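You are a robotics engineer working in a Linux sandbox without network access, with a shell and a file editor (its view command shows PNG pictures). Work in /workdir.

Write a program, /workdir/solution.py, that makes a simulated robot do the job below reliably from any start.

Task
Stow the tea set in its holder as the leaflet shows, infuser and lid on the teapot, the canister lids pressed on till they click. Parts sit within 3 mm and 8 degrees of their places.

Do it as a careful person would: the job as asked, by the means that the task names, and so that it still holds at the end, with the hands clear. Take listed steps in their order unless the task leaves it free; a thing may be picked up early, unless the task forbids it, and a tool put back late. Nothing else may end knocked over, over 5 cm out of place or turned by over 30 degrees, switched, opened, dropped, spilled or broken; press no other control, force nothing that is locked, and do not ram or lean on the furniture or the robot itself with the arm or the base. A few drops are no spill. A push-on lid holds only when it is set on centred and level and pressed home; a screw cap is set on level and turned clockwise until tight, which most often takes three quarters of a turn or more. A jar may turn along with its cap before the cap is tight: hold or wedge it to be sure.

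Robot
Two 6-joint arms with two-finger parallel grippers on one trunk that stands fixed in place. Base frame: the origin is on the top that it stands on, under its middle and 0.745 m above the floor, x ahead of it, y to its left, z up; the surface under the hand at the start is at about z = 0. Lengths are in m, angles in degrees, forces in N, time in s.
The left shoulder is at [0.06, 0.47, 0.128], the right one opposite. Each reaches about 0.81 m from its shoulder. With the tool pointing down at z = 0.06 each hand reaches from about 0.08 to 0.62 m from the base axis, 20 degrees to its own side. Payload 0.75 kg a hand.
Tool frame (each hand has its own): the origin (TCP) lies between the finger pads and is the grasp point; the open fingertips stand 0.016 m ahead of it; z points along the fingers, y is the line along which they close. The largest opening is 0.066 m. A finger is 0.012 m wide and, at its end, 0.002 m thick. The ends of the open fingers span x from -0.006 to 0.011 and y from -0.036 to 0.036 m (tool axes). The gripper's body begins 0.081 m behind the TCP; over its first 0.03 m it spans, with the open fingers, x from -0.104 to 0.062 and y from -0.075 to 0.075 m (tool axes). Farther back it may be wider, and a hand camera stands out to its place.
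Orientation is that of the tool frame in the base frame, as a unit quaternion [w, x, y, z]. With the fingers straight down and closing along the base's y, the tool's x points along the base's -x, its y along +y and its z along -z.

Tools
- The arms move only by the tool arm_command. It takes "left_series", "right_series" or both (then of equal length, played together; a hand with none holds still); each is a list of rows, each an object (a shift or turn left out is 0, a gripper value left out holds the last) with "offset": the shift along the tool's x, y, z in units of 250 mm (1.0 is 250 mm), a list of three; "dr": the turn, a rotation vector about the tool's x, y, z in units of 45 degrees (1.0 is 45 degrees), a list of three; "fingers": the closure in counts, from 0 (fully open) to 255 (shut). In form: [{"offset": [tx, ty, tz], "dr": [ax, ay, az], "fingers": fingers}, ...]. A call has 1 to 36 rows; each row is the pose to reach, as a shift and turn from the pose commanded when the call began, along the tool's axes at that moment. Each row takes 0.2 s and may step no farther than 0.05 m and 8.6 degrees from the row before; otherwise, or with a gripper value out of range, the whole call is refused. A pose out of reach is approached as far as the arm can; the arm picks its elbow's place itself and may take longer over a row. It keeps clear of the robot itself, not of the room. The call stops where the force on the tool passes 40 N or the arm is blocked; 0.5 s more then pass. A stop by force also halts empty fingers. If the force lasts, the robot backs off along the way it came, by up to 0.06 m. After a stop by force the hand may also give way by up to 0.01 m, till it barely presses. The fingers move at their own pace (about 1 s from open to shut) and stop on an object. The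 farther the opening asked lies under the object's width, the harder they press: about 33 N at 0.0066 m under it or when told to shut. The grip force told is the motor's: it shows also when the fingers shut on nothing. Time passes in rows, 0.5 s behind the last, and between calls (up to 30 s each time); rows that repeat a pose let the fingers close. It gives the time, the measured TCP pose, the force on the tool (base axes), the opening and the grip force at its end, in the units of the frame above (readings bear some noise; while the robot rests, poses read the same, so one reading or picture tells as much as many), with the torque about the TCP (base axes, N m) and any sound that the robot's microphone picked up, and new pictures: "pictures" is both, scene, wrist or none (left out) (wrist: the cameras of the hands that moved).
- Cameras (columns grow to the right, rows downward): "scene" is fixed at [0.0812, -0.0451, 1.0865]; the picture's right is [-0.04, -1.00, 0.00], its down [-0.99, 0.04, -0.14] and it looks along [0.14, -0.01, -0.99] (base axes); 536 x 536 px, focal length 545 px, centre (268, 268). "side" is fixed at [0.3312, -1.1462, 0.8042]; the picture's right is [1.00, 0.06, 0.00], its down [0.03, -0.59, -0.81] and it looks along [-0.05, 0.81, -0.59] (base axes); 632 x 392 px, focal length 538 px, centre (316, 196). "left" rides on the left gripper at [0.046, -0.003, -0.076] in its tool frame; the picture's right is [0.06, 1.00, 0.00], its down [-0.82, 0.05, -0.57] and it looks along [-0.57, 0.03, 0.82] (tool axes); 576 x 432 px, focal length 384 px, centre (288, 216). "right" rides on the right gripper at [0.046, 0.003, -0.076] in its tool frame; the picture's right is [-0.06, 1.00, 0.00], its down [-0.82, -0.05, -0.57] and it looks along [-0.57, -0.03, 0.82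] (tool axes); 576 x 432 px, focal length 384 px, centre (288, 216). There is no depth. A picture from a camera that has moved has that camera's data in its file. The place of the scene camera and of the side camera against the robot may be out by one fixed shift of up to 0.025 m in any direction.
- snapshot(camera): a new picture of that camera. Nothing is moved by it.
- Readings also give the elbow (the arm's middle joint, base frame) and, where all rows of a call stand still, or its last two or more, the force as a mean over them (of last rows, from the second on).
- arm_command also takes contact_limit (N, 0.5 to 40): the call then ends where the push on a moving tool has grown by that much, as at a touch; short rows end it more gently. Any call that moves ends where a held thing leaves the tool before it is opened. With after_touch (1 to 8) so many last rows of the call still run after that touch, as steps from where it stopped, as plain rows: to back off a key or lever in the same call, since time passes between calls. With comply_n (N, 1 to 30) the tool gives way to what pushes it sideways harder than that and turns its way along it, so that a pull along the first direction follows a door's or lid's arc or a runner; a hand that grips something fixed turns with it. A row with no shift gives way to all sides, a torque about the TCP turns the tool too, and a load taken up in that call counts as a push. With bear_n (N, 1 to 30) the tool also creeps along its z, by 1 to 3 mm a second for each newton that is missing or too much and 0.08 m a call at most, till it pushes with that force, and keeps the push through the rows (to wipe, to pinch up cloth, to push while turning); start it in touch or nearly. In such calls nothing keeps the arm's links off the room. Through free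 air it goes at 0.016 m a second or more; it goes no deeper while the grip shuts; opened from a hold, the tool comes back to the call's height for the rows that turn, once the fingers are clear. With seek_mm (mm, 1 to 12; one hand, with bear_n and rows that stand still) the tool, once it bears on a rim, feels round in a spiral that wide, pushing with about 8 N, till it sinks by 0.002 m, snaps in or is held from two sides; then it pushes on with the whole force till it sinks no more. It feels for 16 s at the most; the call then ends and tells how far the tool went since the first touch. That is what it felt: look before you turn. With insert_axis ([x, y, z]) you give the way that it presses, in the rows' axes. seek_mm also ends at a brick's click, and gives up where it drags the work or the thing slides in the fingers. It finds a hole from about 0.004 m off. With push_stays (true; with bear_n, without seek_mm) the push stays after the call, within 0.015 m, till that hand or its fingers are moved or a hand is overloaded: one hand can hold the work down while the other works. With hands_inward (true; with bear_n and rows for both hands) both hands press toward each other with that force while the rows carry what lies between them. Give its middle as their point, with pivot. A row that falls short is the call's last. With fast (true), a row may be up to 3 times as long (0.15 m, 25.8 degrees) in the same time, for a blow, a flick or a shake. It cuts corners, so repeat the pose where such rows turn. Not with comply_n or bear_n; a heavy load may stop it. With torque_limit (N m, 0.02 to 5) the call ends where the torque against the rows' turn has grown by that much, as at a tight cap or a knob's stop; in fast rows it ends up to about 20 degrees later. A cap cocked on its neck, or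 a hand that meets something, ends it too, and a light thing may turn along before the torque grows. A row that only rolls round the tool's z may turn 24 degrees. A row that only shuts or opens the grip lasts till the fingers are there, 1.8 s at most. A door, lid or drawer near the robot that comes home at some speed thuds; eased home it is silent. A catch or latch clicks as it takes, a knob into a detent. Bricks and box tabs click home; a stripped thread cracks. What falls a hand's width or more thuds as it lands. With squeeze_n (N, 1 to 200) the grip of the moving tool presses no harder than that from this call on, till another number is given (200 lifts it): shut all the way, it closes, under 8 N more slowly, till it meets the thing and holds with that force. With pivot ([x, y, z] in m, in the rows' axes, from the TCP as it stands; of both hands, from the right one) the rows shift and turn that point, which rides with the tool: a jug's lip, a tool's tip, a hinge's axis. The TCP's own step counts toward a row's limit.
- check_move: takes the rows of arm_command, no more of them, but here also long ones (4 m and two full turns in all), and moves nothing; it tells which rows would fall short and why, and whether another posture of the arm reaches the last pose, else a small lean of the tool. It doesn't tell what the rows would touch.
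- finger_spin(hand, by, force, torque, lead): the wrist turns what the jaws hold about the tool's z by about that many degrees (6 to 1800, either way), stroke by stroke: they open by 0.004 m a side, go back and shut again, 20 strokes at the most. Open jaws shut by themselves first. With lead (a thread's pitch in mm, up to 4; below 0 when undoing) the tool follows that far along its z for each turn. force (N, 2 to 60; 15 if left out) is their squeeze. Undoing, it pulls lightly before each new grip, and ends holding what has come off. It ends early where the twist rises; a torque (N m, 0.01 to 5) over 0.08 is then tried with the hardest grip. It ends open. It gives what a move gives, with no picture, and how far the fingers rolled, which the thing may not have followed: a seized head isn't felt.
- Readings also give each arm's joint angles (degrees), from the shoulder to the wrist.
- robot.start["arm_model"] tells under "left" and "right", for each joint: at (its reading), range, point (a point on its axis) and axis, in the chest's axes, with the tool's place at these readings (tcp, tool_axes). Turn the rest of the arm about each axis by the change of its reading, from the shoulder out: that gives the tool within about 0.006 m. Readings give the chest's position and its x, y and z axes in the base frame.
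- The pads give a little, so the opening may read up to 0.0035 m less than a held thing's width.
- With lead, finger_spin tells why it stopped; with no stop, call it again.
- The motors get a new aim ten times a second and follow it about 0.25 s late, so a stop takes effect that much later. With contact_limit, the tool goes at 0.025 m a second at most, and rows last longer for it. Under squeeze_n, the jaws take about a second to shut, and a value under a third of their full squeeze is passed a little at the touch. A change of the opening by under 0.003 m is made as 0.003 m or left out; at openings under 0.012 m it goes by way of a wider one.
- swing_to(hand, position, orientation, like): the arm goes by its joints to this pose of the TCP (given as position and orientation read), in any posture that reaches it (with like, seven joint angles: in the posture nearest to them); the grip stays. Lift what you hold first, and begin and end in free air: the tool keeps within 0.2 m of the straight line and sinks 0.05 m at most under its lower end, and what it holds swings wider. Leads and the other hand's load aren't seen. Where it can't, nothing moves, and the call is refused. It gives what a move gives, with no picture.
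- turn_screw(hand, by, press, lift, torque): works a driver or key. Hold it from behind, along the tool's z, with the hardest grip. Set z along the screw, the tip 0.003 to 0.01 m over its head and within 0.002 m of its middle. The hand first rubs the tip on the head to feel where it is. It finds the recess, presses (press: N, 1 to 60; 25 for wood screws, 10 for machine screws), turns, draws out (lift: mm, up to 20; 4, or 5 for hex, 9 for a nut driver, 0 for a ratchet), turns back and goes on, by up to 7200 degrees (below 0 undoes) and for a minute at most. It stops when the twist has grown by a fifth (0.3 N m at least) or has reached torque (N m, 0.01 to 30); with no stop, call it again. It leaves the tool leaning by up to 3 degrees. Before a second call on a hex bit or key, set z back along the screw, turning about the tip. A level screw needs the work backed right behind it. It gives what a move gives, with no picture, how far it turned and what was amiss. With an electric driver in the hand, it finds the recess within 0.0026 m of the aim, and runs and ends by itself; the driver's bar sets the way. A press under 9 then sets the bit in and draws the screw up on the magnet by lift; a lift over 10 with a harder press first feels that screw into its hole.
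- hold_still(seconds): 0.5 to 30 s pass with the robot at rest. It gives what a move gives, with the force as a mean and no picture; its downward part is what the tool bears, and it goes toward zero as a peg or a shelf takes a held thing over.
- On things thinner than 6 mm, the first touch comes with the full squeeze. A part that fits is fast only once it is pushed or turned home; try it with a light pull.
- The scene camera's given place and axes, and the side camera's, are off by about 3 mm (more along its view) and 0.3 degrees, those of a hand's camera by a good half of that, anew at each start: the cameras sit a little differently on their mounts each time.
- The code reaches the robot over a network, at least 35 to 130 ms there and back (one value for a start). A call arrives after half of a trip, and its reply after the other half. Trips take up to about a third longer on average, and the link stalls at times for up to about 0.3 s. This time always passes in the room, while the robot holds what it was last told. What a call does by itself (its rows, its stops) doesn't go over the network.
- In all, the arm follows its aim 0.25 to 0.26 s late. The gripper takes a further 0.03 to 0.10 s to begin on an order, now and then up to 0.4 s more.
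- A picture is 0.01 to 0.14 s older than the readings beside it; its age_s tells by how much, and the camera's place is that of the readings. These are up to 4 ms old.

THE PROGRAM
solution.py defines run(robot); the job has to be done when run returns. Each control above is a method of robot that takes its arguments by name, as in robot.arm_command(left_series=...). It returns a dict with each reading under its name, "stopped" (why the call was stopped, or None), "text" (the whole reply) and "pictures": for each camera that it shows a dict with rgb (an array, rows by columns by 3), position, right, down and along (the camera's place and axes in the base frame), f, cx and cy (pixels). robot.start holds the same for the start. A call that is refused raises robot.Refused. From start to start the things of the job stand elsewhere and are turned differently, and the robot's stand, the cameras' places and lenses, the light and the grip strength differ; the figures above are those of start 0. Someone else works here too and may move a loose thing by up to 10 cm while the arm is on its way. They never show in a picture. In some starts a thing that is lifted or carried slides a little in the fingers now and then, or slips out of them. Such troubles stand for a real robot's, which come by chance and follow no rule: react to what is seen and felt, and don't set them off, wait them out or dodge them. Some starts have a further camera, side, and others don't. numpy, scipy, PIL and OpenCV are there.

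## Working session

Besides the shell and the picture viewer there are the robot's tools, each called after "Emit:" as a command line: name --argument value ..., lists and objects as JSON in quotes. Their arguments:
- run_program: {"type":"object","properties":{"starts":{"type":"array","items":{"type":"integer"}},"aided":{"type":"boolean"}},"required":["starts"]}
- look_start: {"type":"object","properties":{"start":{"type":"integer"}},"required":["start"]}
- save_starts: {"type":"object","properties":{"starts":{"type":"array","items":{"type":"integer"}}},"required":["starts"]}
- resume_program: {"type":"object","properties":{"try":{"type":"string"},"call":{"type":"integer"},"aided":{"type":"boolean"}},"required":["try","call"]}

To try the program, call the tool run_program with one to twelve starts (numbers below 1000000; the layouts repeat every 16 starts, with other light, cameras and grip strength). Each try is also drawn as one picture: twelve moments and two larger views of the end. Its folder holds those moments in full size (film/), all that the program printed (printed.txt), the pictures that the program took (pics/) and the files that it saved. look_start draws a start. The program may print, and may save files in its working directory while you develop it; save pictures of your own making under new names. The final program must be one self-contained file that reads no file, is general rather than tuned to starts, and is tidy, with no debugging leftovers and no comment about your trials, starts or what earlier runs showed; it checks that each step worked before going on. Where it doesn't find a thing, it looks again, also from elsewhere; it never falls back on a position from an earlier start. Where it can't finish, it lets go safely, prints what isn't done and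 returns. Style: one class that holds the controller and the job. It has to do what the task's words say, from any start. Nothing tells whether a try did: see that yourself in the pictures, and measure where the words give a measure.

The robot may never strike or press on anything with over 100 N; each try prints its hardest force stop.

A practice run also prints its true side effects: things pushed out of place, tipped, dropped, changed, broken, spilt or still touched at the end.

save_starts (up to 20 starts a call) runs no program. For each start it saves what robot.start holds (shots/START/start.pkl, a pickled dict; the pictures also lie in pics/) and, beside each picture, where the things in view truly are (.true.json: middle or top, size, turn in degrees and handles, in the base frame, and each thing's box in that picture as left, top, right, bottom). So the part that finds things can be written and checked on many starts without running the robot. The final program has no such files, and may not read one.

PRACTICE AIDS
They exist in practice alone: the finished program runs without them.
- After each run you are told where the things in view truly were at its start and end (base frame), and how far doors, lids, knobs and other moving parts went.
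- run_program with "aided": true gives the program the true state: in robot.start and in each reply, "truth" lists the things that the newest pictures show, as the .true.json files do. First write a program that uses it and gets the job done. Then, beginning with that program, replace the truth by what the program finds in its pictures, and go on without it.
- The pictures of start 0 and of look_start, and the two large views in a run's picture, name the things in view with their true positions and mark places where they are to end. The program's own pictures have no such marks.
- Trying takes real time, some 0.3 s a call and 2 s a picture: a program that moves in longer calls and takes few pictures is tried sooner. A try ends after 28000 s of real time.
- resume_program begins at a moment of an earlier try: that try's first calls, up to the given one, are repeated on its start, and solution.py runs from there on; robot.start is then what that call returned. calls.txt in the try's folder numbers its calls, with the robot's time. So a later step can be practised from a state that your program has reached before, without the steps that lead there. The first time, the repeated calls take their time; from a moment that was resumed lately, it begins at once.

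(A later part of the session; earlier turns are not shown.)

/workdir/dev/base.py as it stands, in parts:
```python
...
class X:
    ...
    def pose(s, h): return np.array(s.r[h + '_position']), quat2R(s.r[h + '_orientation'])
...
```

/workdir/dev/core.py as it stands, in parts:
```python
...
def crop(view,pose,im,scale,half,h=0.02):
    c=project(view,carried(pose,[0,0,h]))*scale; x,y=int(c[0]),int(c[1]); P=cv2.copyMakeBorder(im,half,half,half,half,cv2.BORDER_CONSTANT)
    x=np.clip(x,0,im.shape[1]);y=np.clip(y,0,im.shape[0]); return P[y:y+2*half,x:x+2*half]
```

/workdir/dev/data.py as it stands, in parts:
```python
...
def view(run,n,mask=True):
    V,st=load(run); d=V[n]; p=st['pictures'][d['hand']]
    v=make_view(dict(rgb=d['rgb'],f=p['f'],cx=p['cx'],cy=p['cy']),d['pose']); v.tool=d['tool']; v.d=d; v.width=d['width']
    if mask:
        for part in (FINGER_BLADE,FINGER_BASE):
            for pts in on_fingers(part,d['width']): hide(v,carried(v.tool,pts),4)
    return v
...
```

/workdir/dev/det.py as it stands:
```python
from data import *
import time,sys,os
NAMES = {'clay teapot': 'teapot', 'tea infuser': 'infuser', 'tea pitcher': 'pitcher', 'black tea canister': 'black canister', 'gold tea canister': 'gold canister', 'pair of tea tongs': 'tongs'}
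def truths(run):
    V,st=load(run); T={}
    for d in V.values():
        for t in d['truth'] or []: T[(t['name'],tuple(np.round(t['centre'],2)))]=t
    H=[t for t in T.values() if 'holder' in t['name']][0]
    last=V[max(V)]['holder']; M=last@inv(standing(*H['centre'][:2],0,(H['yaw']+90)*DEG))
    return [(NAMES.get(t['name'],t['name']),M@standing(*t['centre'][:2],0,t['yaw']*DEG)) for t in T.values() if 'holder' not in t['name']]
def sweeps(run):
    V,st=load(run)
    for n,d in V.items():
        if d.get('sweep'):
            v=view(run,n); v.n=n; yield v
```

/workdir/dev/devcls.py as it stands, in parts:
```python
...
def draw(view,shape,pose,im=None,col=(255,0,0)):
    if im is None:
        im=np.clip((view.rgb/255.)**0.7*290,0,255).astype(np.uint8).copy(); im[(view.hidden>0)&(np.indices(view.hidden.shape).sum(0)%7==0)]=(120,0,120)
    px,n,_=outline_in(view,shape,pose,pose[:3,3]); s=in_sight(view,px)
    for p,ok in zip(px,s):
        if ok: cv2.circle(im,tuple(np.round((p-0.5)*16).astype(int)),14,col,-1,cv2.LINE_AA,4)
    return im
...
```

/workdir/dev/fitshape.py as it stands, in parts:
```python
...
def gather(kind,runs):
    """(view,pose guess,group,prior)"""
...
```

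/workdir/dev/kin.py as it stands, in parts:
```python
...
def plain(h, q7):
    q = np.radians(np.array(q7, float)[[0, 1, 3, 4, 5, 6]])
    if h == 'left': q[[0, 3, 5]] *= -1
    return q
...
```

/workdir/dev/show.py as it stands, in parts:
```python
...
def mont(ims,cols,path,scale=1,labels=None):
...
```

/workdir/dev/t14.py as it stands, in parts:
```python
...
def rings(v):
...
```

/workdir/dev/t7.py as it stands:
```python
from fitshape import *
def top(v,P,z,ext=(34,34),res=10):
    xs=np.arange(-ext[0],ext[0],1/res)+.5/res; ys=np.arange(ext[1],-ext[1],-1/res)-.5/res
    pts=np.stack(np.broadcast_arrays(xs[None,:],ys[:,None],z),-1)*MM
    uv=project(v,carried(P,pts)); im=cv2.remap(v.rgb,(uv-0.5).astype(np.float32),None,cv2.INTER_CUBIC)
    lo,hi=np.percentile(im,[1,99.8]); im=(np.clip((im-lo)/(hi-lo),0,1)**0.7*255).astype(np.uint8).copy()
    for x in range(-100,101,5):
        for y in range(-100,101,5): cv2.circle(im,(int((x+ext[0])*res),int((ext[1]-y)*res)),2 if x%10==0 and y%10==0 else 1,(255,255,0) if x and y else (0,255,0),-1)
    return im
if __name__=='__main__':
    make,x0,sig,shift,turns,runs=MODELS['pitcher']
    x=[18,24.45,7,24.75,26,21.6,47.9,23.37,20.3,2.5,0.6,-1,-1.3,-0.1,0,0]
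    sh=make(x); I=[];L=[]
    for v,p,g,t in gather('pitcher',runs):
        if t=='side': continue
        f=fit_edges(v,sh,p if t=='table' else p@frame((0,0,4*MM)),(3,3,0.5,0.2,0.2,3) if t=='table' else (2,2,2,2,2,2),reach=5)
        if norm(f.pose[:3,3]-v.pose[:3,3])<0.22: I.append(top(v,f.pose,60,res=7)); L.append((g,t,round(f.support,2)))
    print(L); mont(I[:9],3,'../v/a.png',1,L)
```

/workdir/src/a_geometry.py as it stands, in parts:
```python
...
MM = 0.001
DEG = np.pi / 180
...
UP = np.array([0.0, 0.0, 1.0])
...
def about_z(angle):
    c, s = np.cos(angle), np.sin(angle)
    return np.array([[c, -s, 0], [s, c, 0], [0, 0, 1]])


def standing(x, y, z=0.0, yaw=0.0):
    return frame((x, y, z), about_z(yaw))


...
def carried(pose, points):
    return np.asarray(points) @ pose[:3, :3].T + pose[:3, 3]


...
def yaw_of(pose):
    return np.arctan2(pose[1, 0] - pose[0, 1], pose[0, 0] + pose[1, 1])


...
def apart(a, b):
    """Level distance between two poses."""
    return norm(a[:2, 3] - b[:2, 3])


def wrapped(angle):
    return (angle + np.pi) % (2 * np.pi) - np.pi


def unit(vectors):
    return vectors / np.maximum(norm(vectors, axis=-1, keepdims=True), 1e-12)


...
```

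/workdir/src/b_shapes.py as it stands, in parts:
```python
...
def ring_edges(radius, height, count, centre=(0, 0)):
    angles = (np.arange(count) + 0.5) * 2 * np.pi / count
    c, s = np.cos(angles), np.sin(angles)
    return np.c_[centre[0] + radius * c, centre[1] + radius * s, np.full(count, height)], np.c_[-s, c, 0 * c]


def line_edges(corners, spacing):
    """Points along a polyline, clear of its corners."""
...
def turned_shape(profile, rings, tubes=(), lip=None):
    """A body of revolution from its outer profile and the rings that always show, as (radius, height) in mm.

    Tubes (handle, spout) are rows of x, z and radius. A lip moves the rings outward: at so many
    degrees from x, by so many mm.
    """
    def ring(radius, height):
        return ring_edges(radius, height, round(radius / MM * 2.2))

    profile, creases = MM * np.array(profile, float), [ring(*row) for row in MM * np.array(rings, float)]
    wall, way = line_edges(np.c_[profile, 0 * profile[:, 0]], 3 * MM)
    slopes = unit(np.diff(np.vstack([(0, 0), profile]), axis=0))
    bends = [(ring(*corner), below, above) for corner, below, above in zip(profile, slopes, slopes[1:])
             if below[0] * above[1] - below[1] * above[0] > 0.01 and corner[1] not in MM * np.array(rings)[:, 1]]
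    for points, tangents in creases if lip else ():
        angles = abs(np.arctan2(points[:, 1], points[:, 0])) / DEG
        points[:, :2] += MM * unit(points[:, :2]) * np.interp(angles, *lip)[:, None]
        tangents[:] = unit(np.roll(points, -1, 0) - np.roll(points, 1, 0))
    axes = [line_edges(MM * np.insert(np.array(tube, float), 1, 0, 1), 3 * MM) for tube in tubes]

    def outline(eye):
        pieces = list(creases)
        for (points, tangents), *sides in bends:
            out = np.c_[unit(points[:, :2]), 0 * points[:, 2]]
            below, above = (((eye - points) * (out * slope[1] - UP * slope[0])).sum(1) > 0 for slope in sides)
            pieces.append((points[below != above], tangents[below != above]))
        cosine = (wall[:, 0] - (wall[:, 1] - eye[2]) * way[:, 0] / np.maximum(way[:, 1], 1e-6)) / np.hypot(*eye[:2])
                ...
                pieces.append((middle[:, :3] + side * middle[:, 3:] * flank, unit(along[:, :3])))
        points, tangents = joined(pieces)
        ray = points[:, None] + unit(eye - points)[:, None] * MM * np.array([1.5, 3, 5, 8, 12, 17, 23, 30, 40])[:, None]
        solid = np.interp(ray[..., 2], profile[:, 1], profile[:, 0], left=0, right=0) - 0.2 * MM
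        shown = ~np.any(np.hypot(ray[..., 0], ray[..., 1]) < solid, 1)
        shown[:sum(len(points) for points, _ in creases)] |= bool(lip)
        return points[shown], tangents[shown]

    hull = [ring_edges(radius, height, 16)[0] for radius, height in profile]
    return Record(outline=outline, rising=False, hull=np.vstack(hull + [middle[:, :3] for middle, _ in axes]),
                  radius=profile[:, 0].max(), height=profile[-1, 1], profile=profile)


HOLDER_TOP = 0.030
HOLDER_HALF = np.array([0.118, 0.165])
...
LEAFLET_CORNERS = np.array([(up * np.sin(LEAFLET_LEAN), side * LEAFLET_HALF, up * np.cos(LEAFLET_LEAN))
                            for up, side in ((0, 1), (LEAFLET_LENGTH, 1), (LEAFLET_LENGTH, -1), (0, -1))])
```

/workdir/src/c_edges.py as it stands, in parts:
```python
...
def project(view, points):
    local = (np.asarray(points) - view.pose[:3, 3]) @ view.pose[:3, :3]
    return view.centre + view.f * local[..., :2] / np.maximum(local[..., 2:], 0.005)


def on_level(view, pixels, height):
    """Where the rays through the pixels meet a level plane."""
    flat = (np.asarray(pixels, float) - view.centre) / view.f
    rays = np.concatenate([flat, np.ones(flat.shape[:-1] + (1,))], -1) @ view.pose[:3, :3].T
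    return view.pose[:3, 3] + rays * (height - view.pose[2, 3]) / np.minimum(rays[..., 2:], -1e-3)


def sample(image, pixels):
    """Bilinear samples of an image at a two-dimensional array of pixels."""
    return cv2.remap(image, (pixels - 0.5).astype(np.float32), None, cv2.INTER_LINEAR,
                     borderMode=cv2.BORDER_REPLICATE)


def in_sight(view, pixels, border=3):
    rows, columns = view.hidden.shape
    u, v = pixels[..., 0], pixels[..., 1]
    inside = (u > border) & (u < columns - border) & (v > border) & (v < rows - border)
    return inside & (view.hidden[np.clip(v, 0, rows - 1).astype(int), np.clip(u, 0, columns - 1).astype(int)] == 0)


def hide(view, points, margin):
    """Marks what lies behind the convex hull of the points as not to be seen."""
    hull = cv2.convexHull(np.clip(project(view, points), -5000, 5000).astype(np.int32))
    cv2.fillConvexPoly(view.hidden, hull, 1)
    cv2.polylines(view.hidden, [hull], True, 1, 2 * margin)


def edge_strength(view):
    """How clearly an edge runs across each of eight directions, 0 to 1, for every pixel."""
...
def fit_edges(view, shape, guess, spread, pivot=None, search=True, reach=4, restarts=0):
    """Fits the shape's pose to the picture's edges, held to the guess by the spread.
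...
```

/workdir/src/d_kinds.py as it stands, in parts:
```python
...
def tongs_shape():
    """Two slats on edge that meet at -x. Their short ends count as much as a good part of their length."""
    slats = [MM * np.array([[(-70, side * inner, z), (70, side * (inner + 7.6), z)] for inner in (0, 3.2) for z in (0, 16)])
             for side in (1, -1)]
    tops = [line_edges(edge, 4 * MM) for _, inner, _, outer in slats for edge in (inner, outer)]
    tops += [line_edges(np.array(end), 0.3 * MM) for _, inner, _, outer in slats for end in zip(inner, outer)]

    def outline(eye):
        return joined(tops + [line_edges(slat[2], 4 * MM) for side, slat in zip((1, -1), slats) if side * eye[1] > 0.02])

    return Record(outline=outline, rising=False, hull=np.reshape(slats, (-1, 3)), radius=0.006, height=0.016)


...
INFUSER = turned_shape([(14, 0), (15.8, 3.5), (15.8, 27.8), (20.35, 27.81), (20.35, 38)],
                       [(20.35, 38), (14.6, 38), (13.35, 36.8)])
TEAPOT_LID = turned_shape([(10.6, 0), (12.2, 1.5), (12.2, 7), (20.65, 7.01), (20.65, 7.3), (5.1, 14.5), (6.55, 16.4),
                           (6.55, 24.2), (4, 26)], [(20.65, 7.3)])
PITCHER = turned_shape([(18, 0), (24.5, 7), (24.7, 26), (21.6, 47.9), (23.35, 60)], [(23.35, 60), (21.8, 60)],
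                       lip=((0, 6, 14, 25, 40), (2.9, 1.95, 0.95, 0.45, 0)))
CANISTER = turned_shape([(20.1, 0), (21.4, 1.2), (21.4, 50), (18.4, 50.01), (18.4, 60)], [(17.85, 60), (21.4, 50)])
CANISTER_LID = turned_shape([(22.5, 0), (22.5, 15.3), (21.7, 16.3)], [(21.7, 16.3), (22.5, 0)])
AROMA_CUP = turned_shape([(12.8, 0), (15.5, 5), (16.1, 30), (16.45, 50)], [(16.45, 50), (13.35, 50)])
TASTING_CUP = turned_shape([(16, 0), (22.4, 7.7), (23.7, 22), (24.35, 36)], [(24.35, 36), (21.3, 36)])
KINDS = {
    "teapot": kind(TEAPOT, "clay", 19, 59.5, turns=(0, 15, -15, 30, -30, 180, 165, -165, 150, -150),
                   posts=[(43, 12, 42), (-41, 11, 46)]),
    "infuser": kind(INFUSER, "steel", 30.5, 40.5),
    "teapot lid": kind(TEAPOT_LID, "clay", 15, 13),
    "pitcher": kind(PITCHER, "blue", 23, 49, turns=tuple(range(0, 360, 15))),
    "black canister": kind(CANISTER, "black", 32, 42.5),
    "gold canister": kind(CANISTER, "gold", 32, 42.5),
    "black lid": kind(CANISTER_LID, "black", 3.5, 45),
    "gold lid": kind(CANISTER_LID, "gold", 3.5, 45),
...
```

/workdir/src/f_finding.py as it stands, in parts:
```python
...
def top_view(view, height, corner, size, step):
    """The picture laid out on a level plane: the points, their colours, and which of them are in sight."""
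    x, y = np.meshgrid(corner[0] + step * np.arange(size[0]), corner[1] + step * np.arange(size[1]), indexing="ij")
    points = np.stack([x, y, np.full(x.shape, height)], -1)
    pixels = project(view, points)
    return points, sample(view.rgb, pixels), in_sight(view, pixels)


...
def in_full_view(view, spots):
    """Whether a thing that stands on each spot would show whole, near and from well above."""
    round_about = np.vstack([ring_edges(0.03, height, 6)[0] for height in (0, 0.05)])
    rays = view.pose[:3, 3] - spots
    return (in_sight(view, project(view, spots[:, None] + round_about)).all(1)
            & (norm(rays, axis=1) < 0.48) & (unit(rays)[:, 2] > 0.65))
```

```bash
cd /workdir; cat >> src/f_finding.py <<'E'


def pixels_within(view, points, margin=0):
    """Marks the pixels in sight within the convex hull of the points."""
    marked = Record(**{**vars(view), "hidden": np.zeros_like(view.hidden)})
    hide(marked, points, margin)
    return marked.hidden > view.hidden


def table_colour(view):
    """The colour of the table in this picture, as the bluer half of what is in sight of it."""
    _, colours, seen = top_view(view, 0, (-0.05, -0.6), (70, 120), 0.01)
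    colours = colours[seen] if seen.sum() > 20 else view.rgb[::8, ::8].reshape(-1, 3)
    blueness = (colours[:, 2] + 6) / (colours[:, 0] + 6)
    return np.median(colours[blueness >= np.median(blueness)], 0)


def tint_of(colours, table):
    """Red and blue against green, in logarithms and relative to the table."""
    logs = np.log((colours + 4) / (table + 4))
    return logs[..., [0, 2]] - logs[..., 1:2]


def ring_candidates(view):
    """Where a part may stand upright, by the ring of its top: pairs of a kind's name and a pose."""
    level, eye = 0.03, view.pose[2, 3]
    middle = on_level(view, view.centre * (1, 0.7), level)[:2]
    points, colours, seen = top_view(view, level, middle - 0.28, (560, 560), MM)
    dx, dy = (cv2.Sobel(np.log(colours + 20), cv2.CV_32F, *order) * 0.375 for order in ((0, 1), (1, 0)))
    xx, xy, yy = ((a * b).sum(2) for a, b in ((dx, dx), (dx, dy), (dy, dy)))
    fields = [field * seen / (xx + yy + 0.02) for field in (xx - yy, 2 * xy)]
    x, y = np.meshgrid(*[np.arange(-40, 41)] * 2, indexing="ij")
    found = []
    for name, kind in KINDS.items():
        if kind.shape.ring is not None:
            radius, height = kind.shape.ring
            ring = np.exp(-0.5 * ((np.hypot(x, y) - radius / MM * (eye - level) / (eye - height)) / 0.9) ** 2)
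            match = sum(cv2.filter2D(field, -1, np.float32(ring / ring.sum() * wave(2 * np.arctan2(y, x))),
                                     borderType=cv2.BORDER_CONSTANT) for field, wave in zip(fields, (np.cos, np.sin)))
            peaks = points[(match == cv2.dilate(match, np.ones((15, 15)))) & (match > 0.36)]
            found += [(name, standing(*spot[:2])) for spot in on_level(view, project(view, peaks), height)]
    return found
E
python - <<'E'
p='/workdir/src/b_shapes.py'; s=open(p).read()
s=s.replace('''    hull = [ring_edges(radius, height, 16)[0] for radius, height in profile]
    return Record(outline=outline, rising=False, hull=np.vstack(hull + [middle[:, :3] for middle, _ in axes]),
                  radius=profile[:, 0].max(), height=profile[-1, 1], profile=profile)''','''    body = np.vstack([ring_edges(radius, height, 16)[0] for radius, height in profile])
    return Record(outline=outline, rising=False, body=body, hull=np.vstack([body] + [middle[:, :3] for middle, _ in axes]),
                  radius=profile[:, 0].max(), height=profile[-1, 1], ring=MM * np.array(rings[0]))''')
s=s.replace('''and the rings that always show, as (radius, height) in mm.

    Tubes (handle, spout) are rows of x, z and radius. A lip moves the rings outward: at so many
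    degrees from x, by so many mm.''','''and the rings that always show, as (radius, height) in mm.

    The clearest ring comes first. Tubes (handle, spout) are rows of x, z and radius. A lip moves the
    rings outward: at so many degrees from x, by so many mm.''')
open(p,'w').write(s)
p='/workdir/src/d_kinds.py'; s=open(p).read()
s=s.replace("[(20.35, 38), (14.6, 38), (13.35, 36.8)]","[(14.6, 38), (20.35, 38), (13.35, 36.8)]").replace("[(16.45, 50), (13.35, 50)]","[(13.35, 50), (16.45, 50)]")
s=s.replace("    return Record(outline=outline, rising=False, hull=np.reshape(slats, (-1, 3)), radius=0.006, height=0.016)","    body = np.reshape(slats, (-1, 3))\n    return Record(outline=outline, rising=False, body=body, hull=body, radius=0.006, height=0.016, ring=None)")
open(p,'w').write(s)
p='/workdir/src/c_edges.py'; s=open(p).read()
s=s.replace("    cv2.polylines(view.hidden, [hull], True, 1, 2 * margin)","    cv2.polylines(view.hidden, [hull], True, 1, max(2 * margin, 1))")
open(p,'w').write(s)
E
cd dev; cat > t15.py <<'E'
from det import *
def table_only(v):
    d=v.d; box=[(x*HOLDER_HALF[0],y*HOLDER_HALF[1],z) for x in (1,-1) for y in (1,-1) for z in (0,HOLDER_TOP)]
    hide(v,carried(d['holder'],box),2); 
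    P=carried(d['leaflet'],LEAFLET_CORNERS); 
    pts=np.array([P[0]+(P[1]-P[0])*a+(P[3]-P[0])*b for a in np.linspace(0,1,12) for b in np.linspace(0,1,12)])
    pts=pts[(pts-v.pose[:3,3])@v.pose[:3,2]>0.02]
    if len(pts): hide(v,pts,4)
if __name__=='__main__':
  res={};other=[]
  for run in sys.argv[1:]:
    T=truths(run)
    for v in sweeps(run):
        table_only(v); tc=table_colour(v); best={}
        for k,P in ring_candidates(v):
            K=KINDS[k]; f=fit_edges(v,K.shape,P,(3,3,1,.3,.3,0),search=False,reach=3)
            m=pixels_within(v,carried(f.pose,K.shape.body))
            if not m.any() or f.support<0.4: continue
            c=v.rgb[m].mean(0); q=np.r_[f.support,f.seen,tint_of(c,tc),np.log(c[1]/tc[1])]
            near=[kk for kk,PP in T if apart(PP,P)<0.03]; 
            if not near: other.append((run[-2:],v.n,k,f.pose[:2,3].round(2),q))
            else: res.setdefault((near[0],k),[]).append(q)
  for k,r in sorted(res.items()): 
      if k[0]==k[1]: print(k,len(r),'min',np.min(r,0),'max',np.max(r,0))
      else: print('      ',k,len(r),'max',np.max(r,0)[:2])
  for o in other:
      if o[2] in('gold lid',) or o[4][0]>0.55 and o[2]!='black lid':print(*o)
E
python t15.py ../runs/018_start9 ../runs/018_start12
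```

```text
('aroma cup', 'aroma cup') 33 min [ 0.7  48.    0.09 -0.14 -0.44] max [  0.91 114.     0.19  -0.03   0.17]
       ('aroma cup', 'black lid') 2 max [ 0.46 84.  ]
       ('aroma cup', 'gold lid') 2 max [ 0.46 84.  ]
       ('aroma cup', 'infuser') 5 max [  0.42 125.  ]
       ('aroma cup', 'teapot lid') 26 max [ 0.8 89. ]
('black canister', 'black canister') 9 min [ 0.77 63.    0.05 -0.25 -1.03] max [  0.85 119.     0.19  -0.1   -0.54]
       ('black canister', 'black lid') 8 max [  0.75 106.  ]
       ('black canister', 'gold canister') 9 max [  0.85 119.  ]
       ('black canister', 'gold lid') 8 max [  0.75 106.  ]
       ('black canister', 'pitcher') 1 max [ 0.43 85.  ]
       ('black canister', 'tasting cup') 3 max [  0.43 143.  ]
       ('black canister', 'teapot lid') 12 max [ 0.74 86.  ]
       ('gold canister', 'black canister') 7 max [  0.89 130.  ]
       ('gold canister', 'black lid') 5 max [  0.81 107.  ]
('gold canister', 'gold canister') 7 min [ 0.79 63.    0.16 -0.41 -0.88] max [  0.89 130.     0.19  -0.29  -0.5 ]
       ('gold canister', 'gold lid') 5 max [  0.81 107.  ]
       ('gold canister', 'pitcher') 4 max [  0.49 160.  ]
       ('gold canister', 'tasting cup') 7 max [  0.54 143.  ]
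       ('gold canister', 'teapot lid') 9 max [ 0.74 88.  ]
       ('infuser', 'aroma cup') 2 max [ 0.45 96.  ]
       ('infuser', 'black lid') 11 max [  0.68 110.  ]
       ('infuser', 'gold lid') 11 max [  0.68 110.  ]
('infuser', 'infuser') 11 min [ 0.53 93.    0.07 -0.08 -0.65] max [  0.75 150.     0.14  -0.04  -0.06]
       ('infuser', 'teapot lid') 17 max [ 0.57 95.  ]
       ('pitcher', 'aroma cup') 1 max [  0.41 114.  ]
       ('pitcher', 'black canister') 4 max [  0.52 131.  ]
       ('pitcher', 'black lid') 2 max [  0.54 106.  ]
       ('pitcher', 'gold canister') 4 max [  0.52 131.  ]
       ('pitcher', 'gold lid') 2 max [  0.54 106.  ]
('pitcher', 'pitcher') 4 min [ 0.54 82.   -0.15  0.18 -1.08] max [  0.62 166.    -0.1    0.24  -0.87]
       ('pitcher', 'tasting cup') 3 max [  0.51 147.  ]
       ('pitcher', 'teapot lid') 5 max [ 0.55 86.  ]
       ('tasting cup', 'aroma cup') 8 max [ 0.49 94.  ]
       ('tasting cup', 'black canister') 9 max [  0.54 124.  ]
       ('tasting cup', 'black lid') 35 max [  0.72 110.  ]
       ('tasting cup', 'gold canister') 9 max [  0.54 124.  ]
       ('tasting cup', 'gold lid') 35 max [  0.72 110.  ]
       ('tasting cup', 'infuser') 5 max [  0.43 142.  ]
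       ('tasting cup', 'pitcher') 7 max [  0.48 159.  ]
('tasting cup', 'tasting cup') 34 min [ 0.43 70.   -0.09 -0.29 -1.03] max [  0.93 149.    -0.    -0.12   0.09]
       ('tasting cup', 'teapot lid') 43 max [ 0.72 94.  ]
       ('teapot', 'black canister') 1 max [ 0.43 84.  ]
       ('teapot', 'black lid') 5 max [  0.54 107.  ]
       ('teapot', 'gold canister') 1 max [ 0.43 84.  ]
       ('teapot', 'gold lid') 5 max [  0.54 107.  ]
       ('teapot', 'tasting cup') 2 max [  0.42 133.  ]
('teapot', 'teapot') 7 min [  0.52 115.     0.46  -0.2   -1.14] max [  0.76 164.     0.52  -0.18  -0.77]
       ('teapot', 'teapot lid') 5 max [ 0.72 88.  ]
       ('teapot lid', 'black lid') 8 max [  0.66 106.  ]
       ('teapot lid', 'gold lid') 8 max [  0.66 106.  ]
       ('teapot lid', 'tasting cup') 1 max [ 0.41 54.  ]
('teapot lid', 'teapot lid') 14 min [ 0.79 38.    0.48 -0.24 -0.83] max [ 0.89 94.    0.54 -0.19 -0.27]
t9 37 gold lid [ 0.35 -0.26] [  0.92 106.     0.15  -0.08  -1.04]
t9 37 gold lid [ 0.47 -0.27] [  0.83 104.     0.15  -0.27  -0.72]
t9 37 gold lid [ 0.55 -0.25] [ 0.85 98.    0.33 -0.77 -0.28]
t9 39 gold lid [ 0.35 -0.26] [  0.9  106.     0.14  -0.08  -0.75]
t9 45 gold lid [ 0.35 -0.26] [ 0.91 72.    0.19 -0.11 -0.75]
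t9 52 teapot lid [0.5  0.38] [ 0.73 87.    0.58 -0.19 -1.75]
t9 52 gold lid [0.49 0.38] [ 0.47 98.    0.59 -0.23 -1.22]
t9 65 teapot lid [ 0.47 -0.17] [ 0.64 75.    0.15 -0.1   0.14]
t9 65 gold lid [ 0.19 -0.26] [  0.74 110.     0.09  -0.22  -0.92]
t9 65 gold lid [ 0.35 -0.26] [  0.91 102.     0.13  -0.08  -0.89]
t9 65 gold lid [ 0.46 -0.17] [ 0.46 71.    0.13 -0.07  0.08]
t9 68 teapot lid [0.5  0.39] [ 0.75 68.    0.72 -0.27 -1.77]
t9 77 gold lid [ 0.35 -0.26] [  0.9  106.     0.19  -0.12  -0.52]
t9 77 gold lid [ 0.55 -0.25] [  0.91 104.     0.37  -0.82  -0.09]
t9 95 teapot lid [ 0.19 -0.25] [ 0.88 42.    0.15 -0.4  -0.9 ]
t9 95 gold lid [ 0.19 -0.26] [ 0.77 57.    0.11 -0.21 -0.74]
t9 97 teapot lid [ 0.35 -0.27] [ 0.59 58.    0.15 -0.1  -0.97]
t9 97 gold lid [ 0.35 -0.27] [ 0.41 48.    0.11 -0.07 -0.59]
12 37 teapot lid [ 0.35 -0.13] [ 0.73 37.    0.39 -0.86  0.02]
12 37 gold lid [ 0.34 -0.14] [ 0.89 48.    0.35 -0.77 -0.14]
12 39 gold lid [ 0.34 -0.14] [  0.92 105.     0.35  -0.79  -0.13]
12 43 teapot lid [ 0.09 -0.17] [ 0.57 88.    0.16 -0.38 -0.92]
12 43 teapot lid [ 0.28 -0.2 ] [ 0.75 49.    0.17 -0.37 -0.79]
12 43 gold lid [ 0.09 -0.17] [  0.7  110.     0.12  -0.22  -0.73]
12 43 gold lid [ 0.1  -0.31] [  0.81 107.     0.18  -0.1   -0.68]
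12 43 gold lid [ 0.27 -0.21] [ 0.74 56.    0.16 -0.27 -0.61]
12 45 teapot lid [0.08 0.2 ] [ 0.64 60.    0.15 -0.12 -0.18]
12 45 gold lid [0.08 0.19] [ 0.45 60.    0.13 -0.1  -0.16]
12 45 gold lid [ 0.34 -0.14] [ 0.89 83.    0.36 -0.82 -0.11]
12 52 teapot lid [0.51 0.53] [ 0.67 96.    0.56 -0.17 -1.85]
12 65 teapot lid [ 0.27 -0.2 ] [ 0.68 88.    0.16 -0.39 -0.92]
12 65 teapot lid [ 0.34 -0.13] [ 0.61 55.    0.41 -0.94 -0.07]
12 65 gold lid [ 0.1  -0.31] [ 0.88 86.    0.17 -0.09 -0.77]
12 65 gold lid [ 0.27 -0.2 ] [ 0.8  97.    0.18 -0.31 -0.66]
12 65 gold lid [ 0.33 -0.15] [ 0.41 89.    0.24 -0.44 -0.13]
12 65 gold lid [ 0.34 -0.14] [ 0.88 71.    0.36 -0.81 -0.21]
12 67 teapot lid [ 0.13 -0.17] [ 0.67 88.    0.15 -0.38 -0.89]
12 67 gold lid [ 0.1  -0.31] [  0.89 106.     0.17  -0.08  -0.61]
12 67 gold lid [ 0.12 -0.18] [  0.67 107.     0.12  -0.22  -0.75]
12 78 teapot lid [ 0.23 -0.08] [ 0.61 95.    0.15 -0.11 -0.09]
12 78 teapot lid [ 0.25 -0.15] [ 0.56 66.   -0.1  -0.28 -0.62]
12 78 gold lid [ 0.22 -0.07] [ 0.44 73.    0.11 -0.07 -0.09]
12 97 teapot lid [ 0.33 -0.14] [ 0.87 42.    0.27 -0.71 -0.41]
12 97 gold lid [ 0.1  -0.31] [  0.62 112.     0.17  -0.08  -0.93]
12 97 gold lid [ 0.28 -0.21] [  0.74 107.     0.16  -0.27  -0.7 ]
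12 97 gold lid [ 0.33 -0.15] [ 0.44 56.    0.13 -0.24 -0.15]
```

```bash
cd /workdir; python - <<'E'
p='/workdir/src/f_finding.py'; s=open(p).read()
i=s.index('def pixels_within')
s=s[:i]+'''def masked(view):
    """A copy of the view in which more may be hidden."""
    edge_strength(view)
    return Record(**{**vars(view), "hidden": view.hidden.copy()})


def pixels_within(view, points):
    """Marks the pixels in sight within the convex hull of the points."""
    marked = Record(**{**vars(view), "hidden": np.zeros_like(view.hidden)})
    hide(marked, points, 0)
    return marked.hidden > view.hidden


def table_colour(view):
    """The colour of the table in this picture, taken from the bluer half of what is in sight of it."""
    _, colours, seen = top_view(view, 0, (-0.05, -0.6), (140, 240), 5 * MM)
    colours = colours[seen] if seen.sum() > 20 else view.rgb[::8, ::8].reshape(-1, 3)
    blueness = (colours[:, 2] + 6) / (colours[:, 0] + 6)
    return np.median(colours[blueness >= np.median(blueness)], 0)


def tint_of(colours, table):
    """Red and blue against green, in logarithms and relative to the table."""
    logs = np.log((colours + 4) / (table + 4))
    return logs[..., [0, 2]] - logs[..., 1:2]


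def colour_at(view, kind, pose, table):
    """The name of the colour that shows where a part of this kind would be; tea does not count."""
    inside = pixels_within(view, carried(pose, kind.shape.body))
    if kind.shape is CANISTER:
        inside &= ~pixels_within(view, carried(pose, ring_edges(0.019, CANISTER.height, 16)[0]))
    tint = tint_of(view.rgb[inside].mean(0), table) if inside.any() else np.zeros(2)
    return min(TINTS, key=lambda name: norm(tint - TINTS[name]))


def upright_guesses(view, table):
    """Where parts may stand on the table, by the rings of their tops; the tongs as a long brown streak."""
    level, eye = 0.02, view.pose[2, 3]
    middle = on_level(view, view.centre * (1, 0.7), level)[:2]
    points, colours, seen = top_view(view, level, middle - 0.28, (560, 560), MM)
    dx, dy = (cv2.Sobel(np.log(colours + 20), cv2.CV_32F, *order) * 0.375 for order in ((0, 1), (1, 0)))
    xx, xy, yy = ((a * b).sum(2) for a, b in ((dx, dx), (dx, dy), (dy, dy)))
    fields = [field * seen / (xx + yy + 0.02) for field in (xx - yy, 2 * xy)]
    x, y = np.meshgrid(*[np.arange(-45, 46)] * 2, indexing="ij")
    for name, kind in KINDS.items():
        if kind.shape.ring is not None:
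            radius, height = kind.shape.ring
            ring = np.exp(-0.5 * ((np.hypot(x, y) - radius / MM * (eye - level) / (eye - height)) / 0.9) ** 2)
            match = sum(cv2.filter2D(field, -1, np.float32(ring / ring.sum() * wave(2 * np.arctan2(y, x))),
                                     borderType=cv2.BORDER_CONSTANT) for field, wave in zip(fields, (np.cos, np.sin)))
            peaks = points[(match == cv2.dilate(match, np.ones((15, 15)))) & (match > 0.36)]
            yield from ((name, standing(*spot[:2])) for spot in on_level(view, project(view, peaks), height))
    brown = cv2.morphologyEx(np.uint8(seen & (tint_of(colours, table)[..., 0] > 0.27)), cv2.MORPH_CLOSE, np.ones((5, 5)))
    for contour in cv2.findContours(brown, cv2.RETR_EXTERNAL, cv2.CHAIN_APPROX_SIMPLE)[0]:
        (column, row), (width, length), angle = cv2.minAreaRect(contour)
        if 115 < max(width, length) < 165 and min(width, length) < 45:
            spot = on_level(view, project(view, points[0, 0] + MM * np.array([row, column, 0])), 0.012)
            yield "tongs", standing(*spot[:2], 0, (90 * (width > length) - angle) * DEG)


def fit_any_turn(view, name, guess, spread):
    """Fits a part whose turn about its upright axis is not known."""
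    kind = KINDS[name]
    if not kind.turns:
        return fit_edges(view, kind.shape, guess, (*spread, 0), reach=3, restarts=2)
    turns, leeway = ((0, 180), 3) if name == "tongs" else (range(0, 360, 15), 5)
    fits = [fit_edges(view, kind.shape, guess @ standing(0, 0, 0, turn * DEG), (*spread, leeway), reach=3) for turn in turns]
    return max(fits, key=lambda fit: fit.support)


def share_in_sight(view, thing):
    return in_sight(view, project(view, carried(thing.pose, KINDS[thing.kind].shape.hull))).mean()


def evidence(fit):
    return fit.seen * (fit.support - 0.25)


def spot_things(view):
    """The parts that stand on the table; of rival readings of one spot, that with the most edges."""
    table, found = table_colour(view), []
    for name, guess in upright_guesses(view, table):
        if colour_at(view, KINDS[name], guess, table) == KINDS[name].colour:
            fit = fit_any_turn(view, name, guess, (6 if name == "tongs" else 2, 2, 1.2, 0.3, 0.3))
            if fit.support > 0.48:
                found.append(Record(kind=name, pose=fit.pose, place=None, evidence=evidence(fit)))
    kept = []
    for thing in sorted(found, key=lambda thing: -thing.evidence):
        tops = [project(view, carried(each.pose, KINDS[each.kind].shape.height * UP)) for each in [thing] + kept]
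        if all(norm(tops[0] - top) > 0.025 * view.f / norm(thing.pose[:3, 3] - view.pose[:3, 3]) for top in tops[1:]):
            kept.append(thing)
    return [thing for thing in kept if share_in_sight(view, thing) > 0.85]
'''
open(p,'w').write(s)
p='/workdir/src/d_kinds.py'; s=open(p).read()
s=s.replace('"steel"','"plain"').replace('"white"','"plain"').replace('kind(CANISTER, "black"','kind(CANISTER, "plain"').replace('kind(CANISTER_LID, "black"','kind(CANISTER_LID, "plain"')
s=s.replace('''KINDS = {''','''# Red and blue against green, in logarithms and relative to the table. White, steel and black are plain.
TINTS = {"plain": (0.12, -0.08), "green": (-0.05, -0.2), "blue": (-0.12, 0.2), "clay": (0.42, -0.18), "gold": (0.26, -0.55)}
KINDS = {''')
open(p,'w').write(s)
p='/workdir/src/c_edges.py'; s=open(p).read()
s=s.replace('''    """Bilinear samples of an image at a two-dimensional array of pixels."""''','''    """Bilinear samples of an image at a two-dimensional array of pixels."""''')
open(p,'w').write(s)
E
cd dev; cat > t16.py <<'E'
from t15 import *
import collections
for run in sys.argv[1:]:
    T=truths(run); st=collections.Counter(); lids=[]; tt=[]; yw=[]
    for v in sweeps(run):
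        table_only(v); t0=time.time(); F=spot_things(v); tt.append(time.time()-t0)
        for f in F:
            k,P=min(T,key=lambda t:apart(t[1],f.pose))
            if apart(P,f.pose)<0.012 and k==f.kind:
                st['ok']+=1
                if KINDS[k].turns: yw.append((k[:3],round(wrapped(yaw_of(f.pose)-yaw_of(P))/DEG)))
            elif f.kind in('gold lid','black lid') and apart(P,f.pose)>0.045: lids.append((f.kind[0],*f.pose[:2,3].round(2).tolist(),round(f.evidence)))
            else: print('  FALSE',v.n,f.kind,f.pose[:2,3].round(2),round(f.evidence),'near',k,round(apart(P,f.pose)*1e3))
        for k,P in T:
            if in_full_view(v,P[None,:3,3])[0] and share_in_sight(v,Record(kind=k,pose=P))>0.95 and not any(f.kind==k and apart(P,f.pose)<0.012 for f in F): print('  MISS',v.n,k,P[:2,3].round(2))
    print(run,dict(st),'%.2fs'%np.mean(tt),sorted(lids),yw)
E
python t16.py ../runs/018_start9 ../runs/018_start12
```

```text
  MISS 54 tongs [0.1  0.05]
  MISS 74 tongs [0.1  0.05]
  MISS 99 tongs [0.1  0.05]
../runs/018_start9 {'ok': 54} 0.55s [('b', 0.35, -0.26, 67), ('b', 0.35, -0.26, 69), ('b', 0.35, -0.26, 70), ('b', 0.35, -0.26, 71), ('g', 0.55, -0.25, 60), ('g', 0.55, -0.25, 69)] [('tea', 0), ('tea', 0), ('pit', -137)]
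  MISS 43 aroma cup [ 0.1  -0.02]
  MISS 45 tongs [0.18 0.14]
  MISS 90 tongs [0.18 0.14]
../runs/018_start12 {'ok': 45} 0.52s [('b', 0.1, -0.31, 42), ('b', 0.1, -0.31, 54), ('b', 0.1, -0.31, 61), ('b', 0.1, -0.31, 68), ('g', 0.34, -0.14, 71)] [('pit', -17), ('tea', 0), ('pit', -122), ('tea', 0)]
```

```bash
cd /workdir/dev; cat > t17.py <<'E'
from t15 import *
I=[]
for run,ns in (('../runs/018_start9',(54,74)),('../runs/018_start12',(45,90))):
    T=truths(run)
    for v in sweeps(run):
        table_only(v); tc=table_colour(v)
        if v.n in ns:
            P=[P for k,P in T if k=='tongs'][0]
            print(v.n,P[:2,3],yaw_of(P)/DEG,[(g[:2,3],yaw_of(g)/DEG,tint_of(v.rgb[pixels_within(v,carried(g,KINDS['tongs'].shape.body))].mean(0),tc)) for k,g in upright_guesses(v,tc) if k=='tongs'])
        P=[P for k,P in T if k=='pitcher'][0]
        if share_in_sight(v,Record(kind='pitcher',pose=P))>0.9:
            F=[fit_edges(v,PITCHER,P@standing(0,0,0,t*DEG),(3,3,1.2,.3,.3,5),reach=3) for t in range(0,360,15)]
            print(np.array([f.support*100 for f in F]).round().astype(int))
            I.append(crop(v,F[0].pose,draw(v,PITCHER,F[0].pose,5),5,220,0.04))
mont(I,4,'../v/a.png')
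E
python t17.py
```

```text
54 [0.1  0.05] -62.70284890169166 [(array([0.1 , 0.05]), np.float64(-63.43495178222657), array([ 0.26, -0.13], dtype=float32))]
[59 56 55 55 54 56 56 56 57 57 57 57 57 56 56 58 55 55 56 54 54 54 58 57]
74 [0.1  0.05] -62.70284890169166 [(array([0.1 , 0.05]), np.float64(-63.43495178222657), array([ 0.26, -0.14], dtype=float32))]
[58 57 57 57 56 55 57 58 58 57 56 55 55 56 57 58 57 56 56 56 57 57 58 60]
45 [0.18 0.14] -83.6247862406479 [(array([0.18, 0.15]), np.float64(-83.6598129272461), array([ 0.22, -0.1 ], dtype=float32))]
[64 63 63 62 62 61 62 61 61 62 61 60 62 64 62 63 62 61 62 62 62 62 62 62]
90 [0.18 0.14] -83.6247862406479 [(array([0.18, 0.15]), np.float64(-84.80557250976562), array([ 0.19, -0.1 ], dtype=float32))]
```

View /workdir/v/a.png

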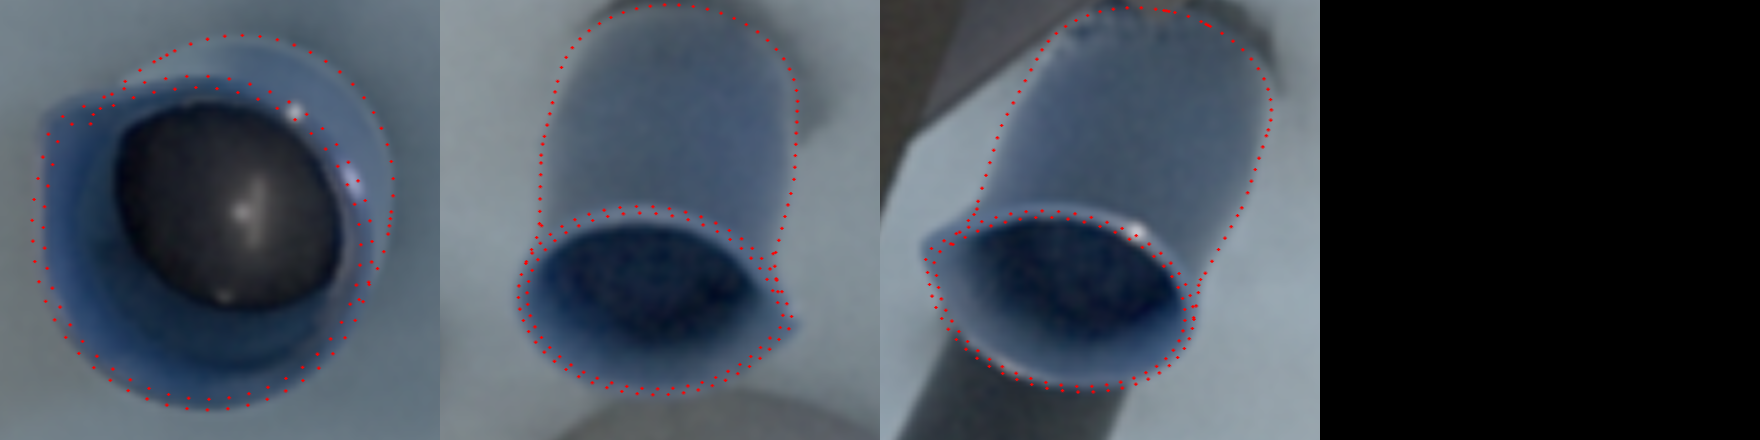

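```bash
cd /workdir/dev; cat > t18.py <<'E'
from t15 import *
from fitshape import fit
data=[]
for run in ('../runs/018_start9','../runs/018_start12'):
    T=truths(run); P=[P for k,P in T if k=='pitcher'][0]
    for v in sweeps(run):
        if share_in_sight(v,Record(kind='pitcher',pose=P))>0.9: data.append((v,P,(run[-2:],v.n),'table'))
from fitshape import gather
data+=[d for d in gather('pitcher',(14,15)) if d[3]=='table']
make=lambda x:turned_shape([(18, 0), (24.5, 7), (24.7, 26), (21.6, 47.9), (x[0], 60)], [(x[0], 60),(x[6],60)],lip=((0,6,14,25,40,55),list(x[1:6])+[0]))
x,ims,lab=fit(make,[23.35,5.8,4.6,2.9,1.3,0.3,21.5],[.3,.7,.7,.7,.5,.3,.5],data,0,True,(3,3,2,2,2))
sh=make(x); I=[]
from t7 import top
for v,P,g,t in data[:8]:
    f=fit_edges(v,sh,P,(3,3,1,.3,.3,3),reach=3,restarts=4); im=top(v,f.pose,60,res=6)
    for p in sh.outline(np.array([0,0,1.]))[0]:
        if p[2]>0.0599: cv2.circle(im,(int((p[0]*1e3+34)*6),int((34-p[1]*1e3)*6)),2,(255,0,0),-1)
    I.append(im)
mont(I,4,'../v/a.png')
E
python t18.py
```

```text
x [23.34, 5.65, 4.26, 2.21, 0.57, 0.03, 21.76]
side support [] dz []
held support [] dz []
table support [0.57 0.54 0.59 0.61 0.66 0.58 0.61 0.65 0.64] dz [-0.   0.2 -0.1 -0.  -0.1  0.1  0.   0.1  0.1]solution:252: RuntimeWarning: divide by zero encountered in divide
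```

View /workdir/v/a.png

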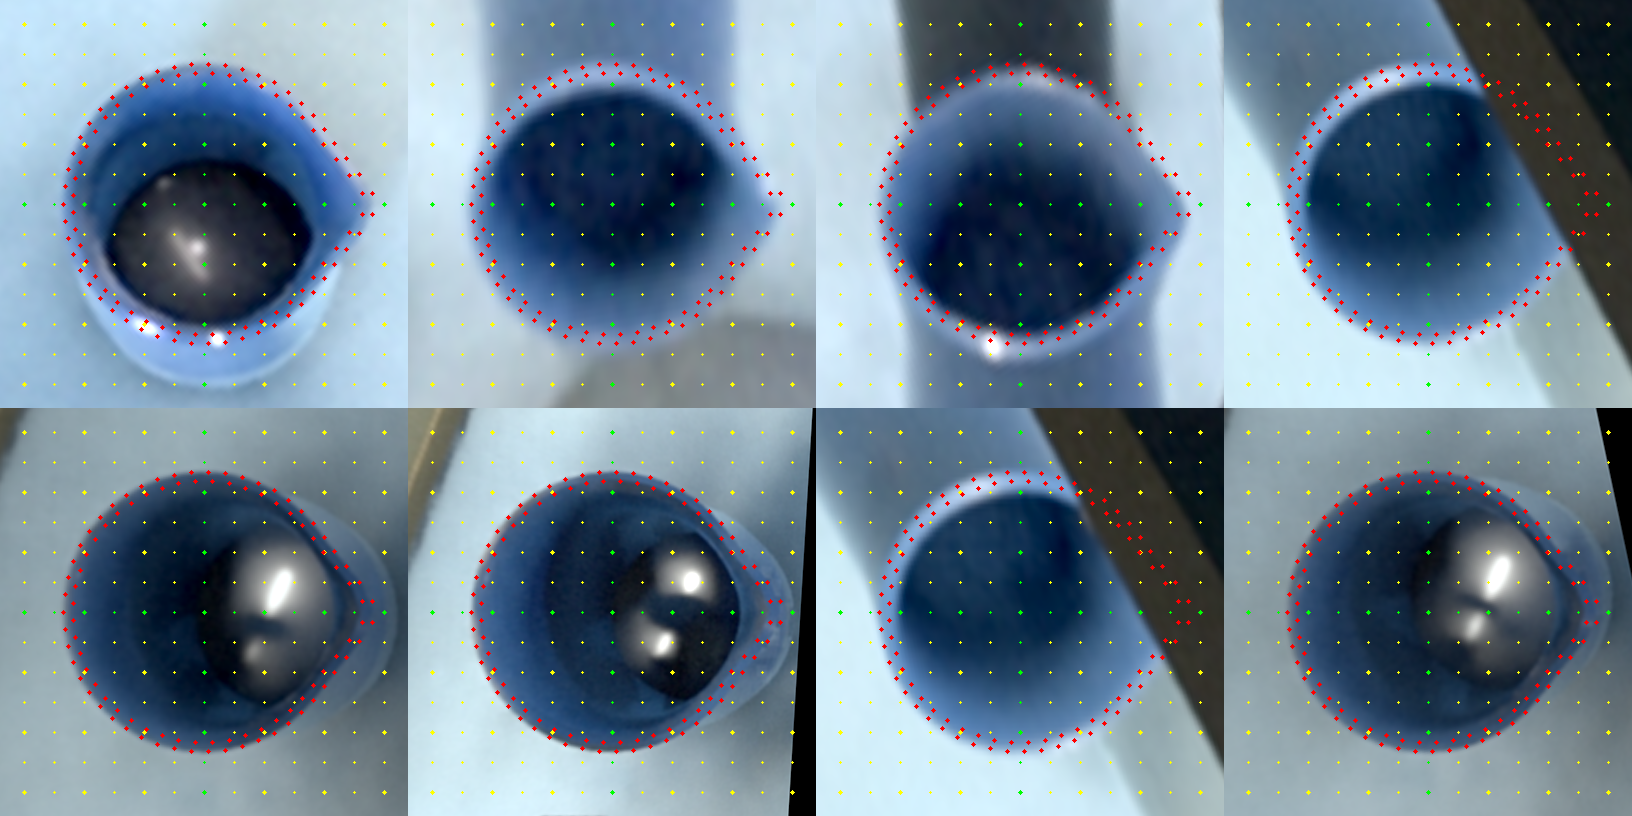

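```bash
cd /workdir; python - <<'E'
p='/workdir/src/b_shapes.py'; s=open(p).read()
s=s.replace('''    for points, tangents in creases if lip else ():
        angles = abs(np.arctan2(points[:, 1], points[:, 0])) / DEG
        points[:, :2] += MM * unit(points[:, :2]) * np.interp(angles, *lip)[:, None]
        tangents[:] = unit(np.roll(points, -1, 0) - np.roll(points, 1, 0))
''','''    if lip:
        half = np.r_[0:30:1.5, 30:181:6]
        angles = np.r_[-half[:0:-1], half]
        corners = [about_z(angle * DEG) @ (rings[0][0] + np.interp(abs(angle), *lip), 0, rings[0][1]) for angle in angles]
        creases[0] = line_edges(MM * np.array(corners), 3 * MM)
''')
s=s.replace('''A lip moves the
    rings outward: at so many degrees from x, by so many mm.''','''A lip moves that
    ring outward: at so many degrees from x, by so many mm.''')
open(p,'w').write(s)
p='/workdir/src/d_kinds.py'; s=open(p).read()
s=s.replace('''[(23.35, 60), (21.8, 60)],
                       lip=((0, 6, 14, 25, 40), (2.9, 1.95, 0.95, 0.45, 0)))''','''[(23.35, 60)],
                       lip=((0, 2, 6, 14, 25, 40), (5.6, 5.4, 4.3, 2.2, 0.6, 0)))''')
s=s.replace("turns=tuple(range(0, 360, 15))","turns=(0, 15, -15, 30, -30, 45, -45, 180, 165, -165, 150, -150, 135, -135)")
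open(p,'w').write(s)
p='/workdir/src/f_finding.py'; s=open(p).read()
s=s.replace('''        if colour_at(view, KINDS[name], guess, table) == KINDS[name].colour:''','''        if name == "tongs" or colour_at(view, KINDS[name], guess, table) == KINDS[name].colour:''')
open(p,'w').write(s)
E
cd dev; python t16.py ../runs/018_start9 ../runs/018_start12; cat > t19.py <<'E'
from t15 import *
from fitshape import gather
for v,P,g,t in gather('pitcher',(14,15)):
    if t=='table':
        f=fit_any_turn(v,'pitcher',P,(3,3,1,.3,.3)); print(g,round(f.support,2),(yaw_of(f.pose)/DEG).round(),(yaw_of(P)/DEG).round(),'lip vs camera',round(wrapped(np.arctan2(*(v.pose[:3,3]-P[:3,3])[1::-1])-yaw_of(P))/DEG),round(norm(v.pose[:3,3]-P[:3,3]),2))
E
python t19.py
```

```text
  MISS 99 tongs [0.1  0.05]
../runs/018_start9 {'ok': 57} 0.54s [('b', 0.35, -0.26, 67), ('b', 0.35, -0.26, 69), ('b', 0.35, -0.26, 70), ('b', 0.35, -0.26, 71), ('g', 0.55, -0.25, 60), ('g', 0.55, -0.25, 69)] [('tea', 0), ('tea', 0), ('ton', 0), ('pit', -13), ('ton', -1), ('ton', -1)]
  MISS 43 aroma cup [ 0.1  -0.02]
../runs/018_start12 {'ok': 51} 0.56s [('b', 0.1, -0.31, 42), ('b', 0.1, -0.31, 54), ('b', 0.1, -0.31, 61), ('b', 0.1, -0.31, 68), ('g', 0.34, -0.14, 71)] [('pit', -3), ('ton', -2), ('tea', 0), ('ton', -1), ('pit', -2), ('tea', 0), ('ton', -1), ('ton', -1), ('ton', -1), ('ton', -1)]
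(14, 26) 0.82 -118.0 -163.0 lip vs camera 119 0.3
(14, 119) 0.78 -163.0 -163.0 lip vs camera -4 0.21
(14, 121) 0.68 -163.0 -163.0 lip vs camera -4 0.17
(15, 26) 0.83 -133.0 -163.0 lip vs camera 119 0.3
(15, 36) 0.74 -163.0 -163.0 lip vs camera 11 0.21
(15, 38) 0.71 -163.0 -163.0 lip vs camera 9 0.17
```

```bash
cd /workdir/dev; cat > t17.py <<'E'
from t15 import *
I=[]
for run in ('../runs/018_start9','../runs/018_start12'):
    T=truths(run)
    for v in sweeps(run):
        P=[P for k,P in T if k=='pitcher'][0]
        if share_in_sight(v,Record(kind='pitcher',pose=P))>0.9:
            F=[fit_edges(v,PITCHER,P@standing(0,0,0,t*DEG),(3,3,1.2,.3,.3,5),reach=3) for t in range(-30,31,5)]
            print([(round(wrapped(yaw_of(f.pose)-yaw_of(P))/DEG),round(f.support*100)) for f in F])
            f=max(F,key=lambda f:f.support)
            I.append(crop(v,f.pose,draw(v,PITCHER,f.pose,7),7,260,0.06))
mont(I,3,'../v/a.png')
E
python t17.py
```

```text
[(-30, 54), (-23, 54), (-16, 58), (-12, 63), (-7, 62), (-4, 67), (-3, 68), (-2, 61), (10, 57), (12, 57), (20, 52), (25, 53), (32, 52)]
[(-33, 64), (-24, 48), (-20, 49), (-12, 66), (-9, 69), (-5, 70), (-1, 70), (2, 67), (4, 66), (14, 57), (23, 60), (26, 61), (28, 60)]
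[(-30, 61), (-24, 61), (-16, 56), (-12, 59), (-10, 59), (-4, 71), (-1, 72), (0, 72), (2, 70), (6, 67), (20, 62), (25, 61), (30, 60)]
```

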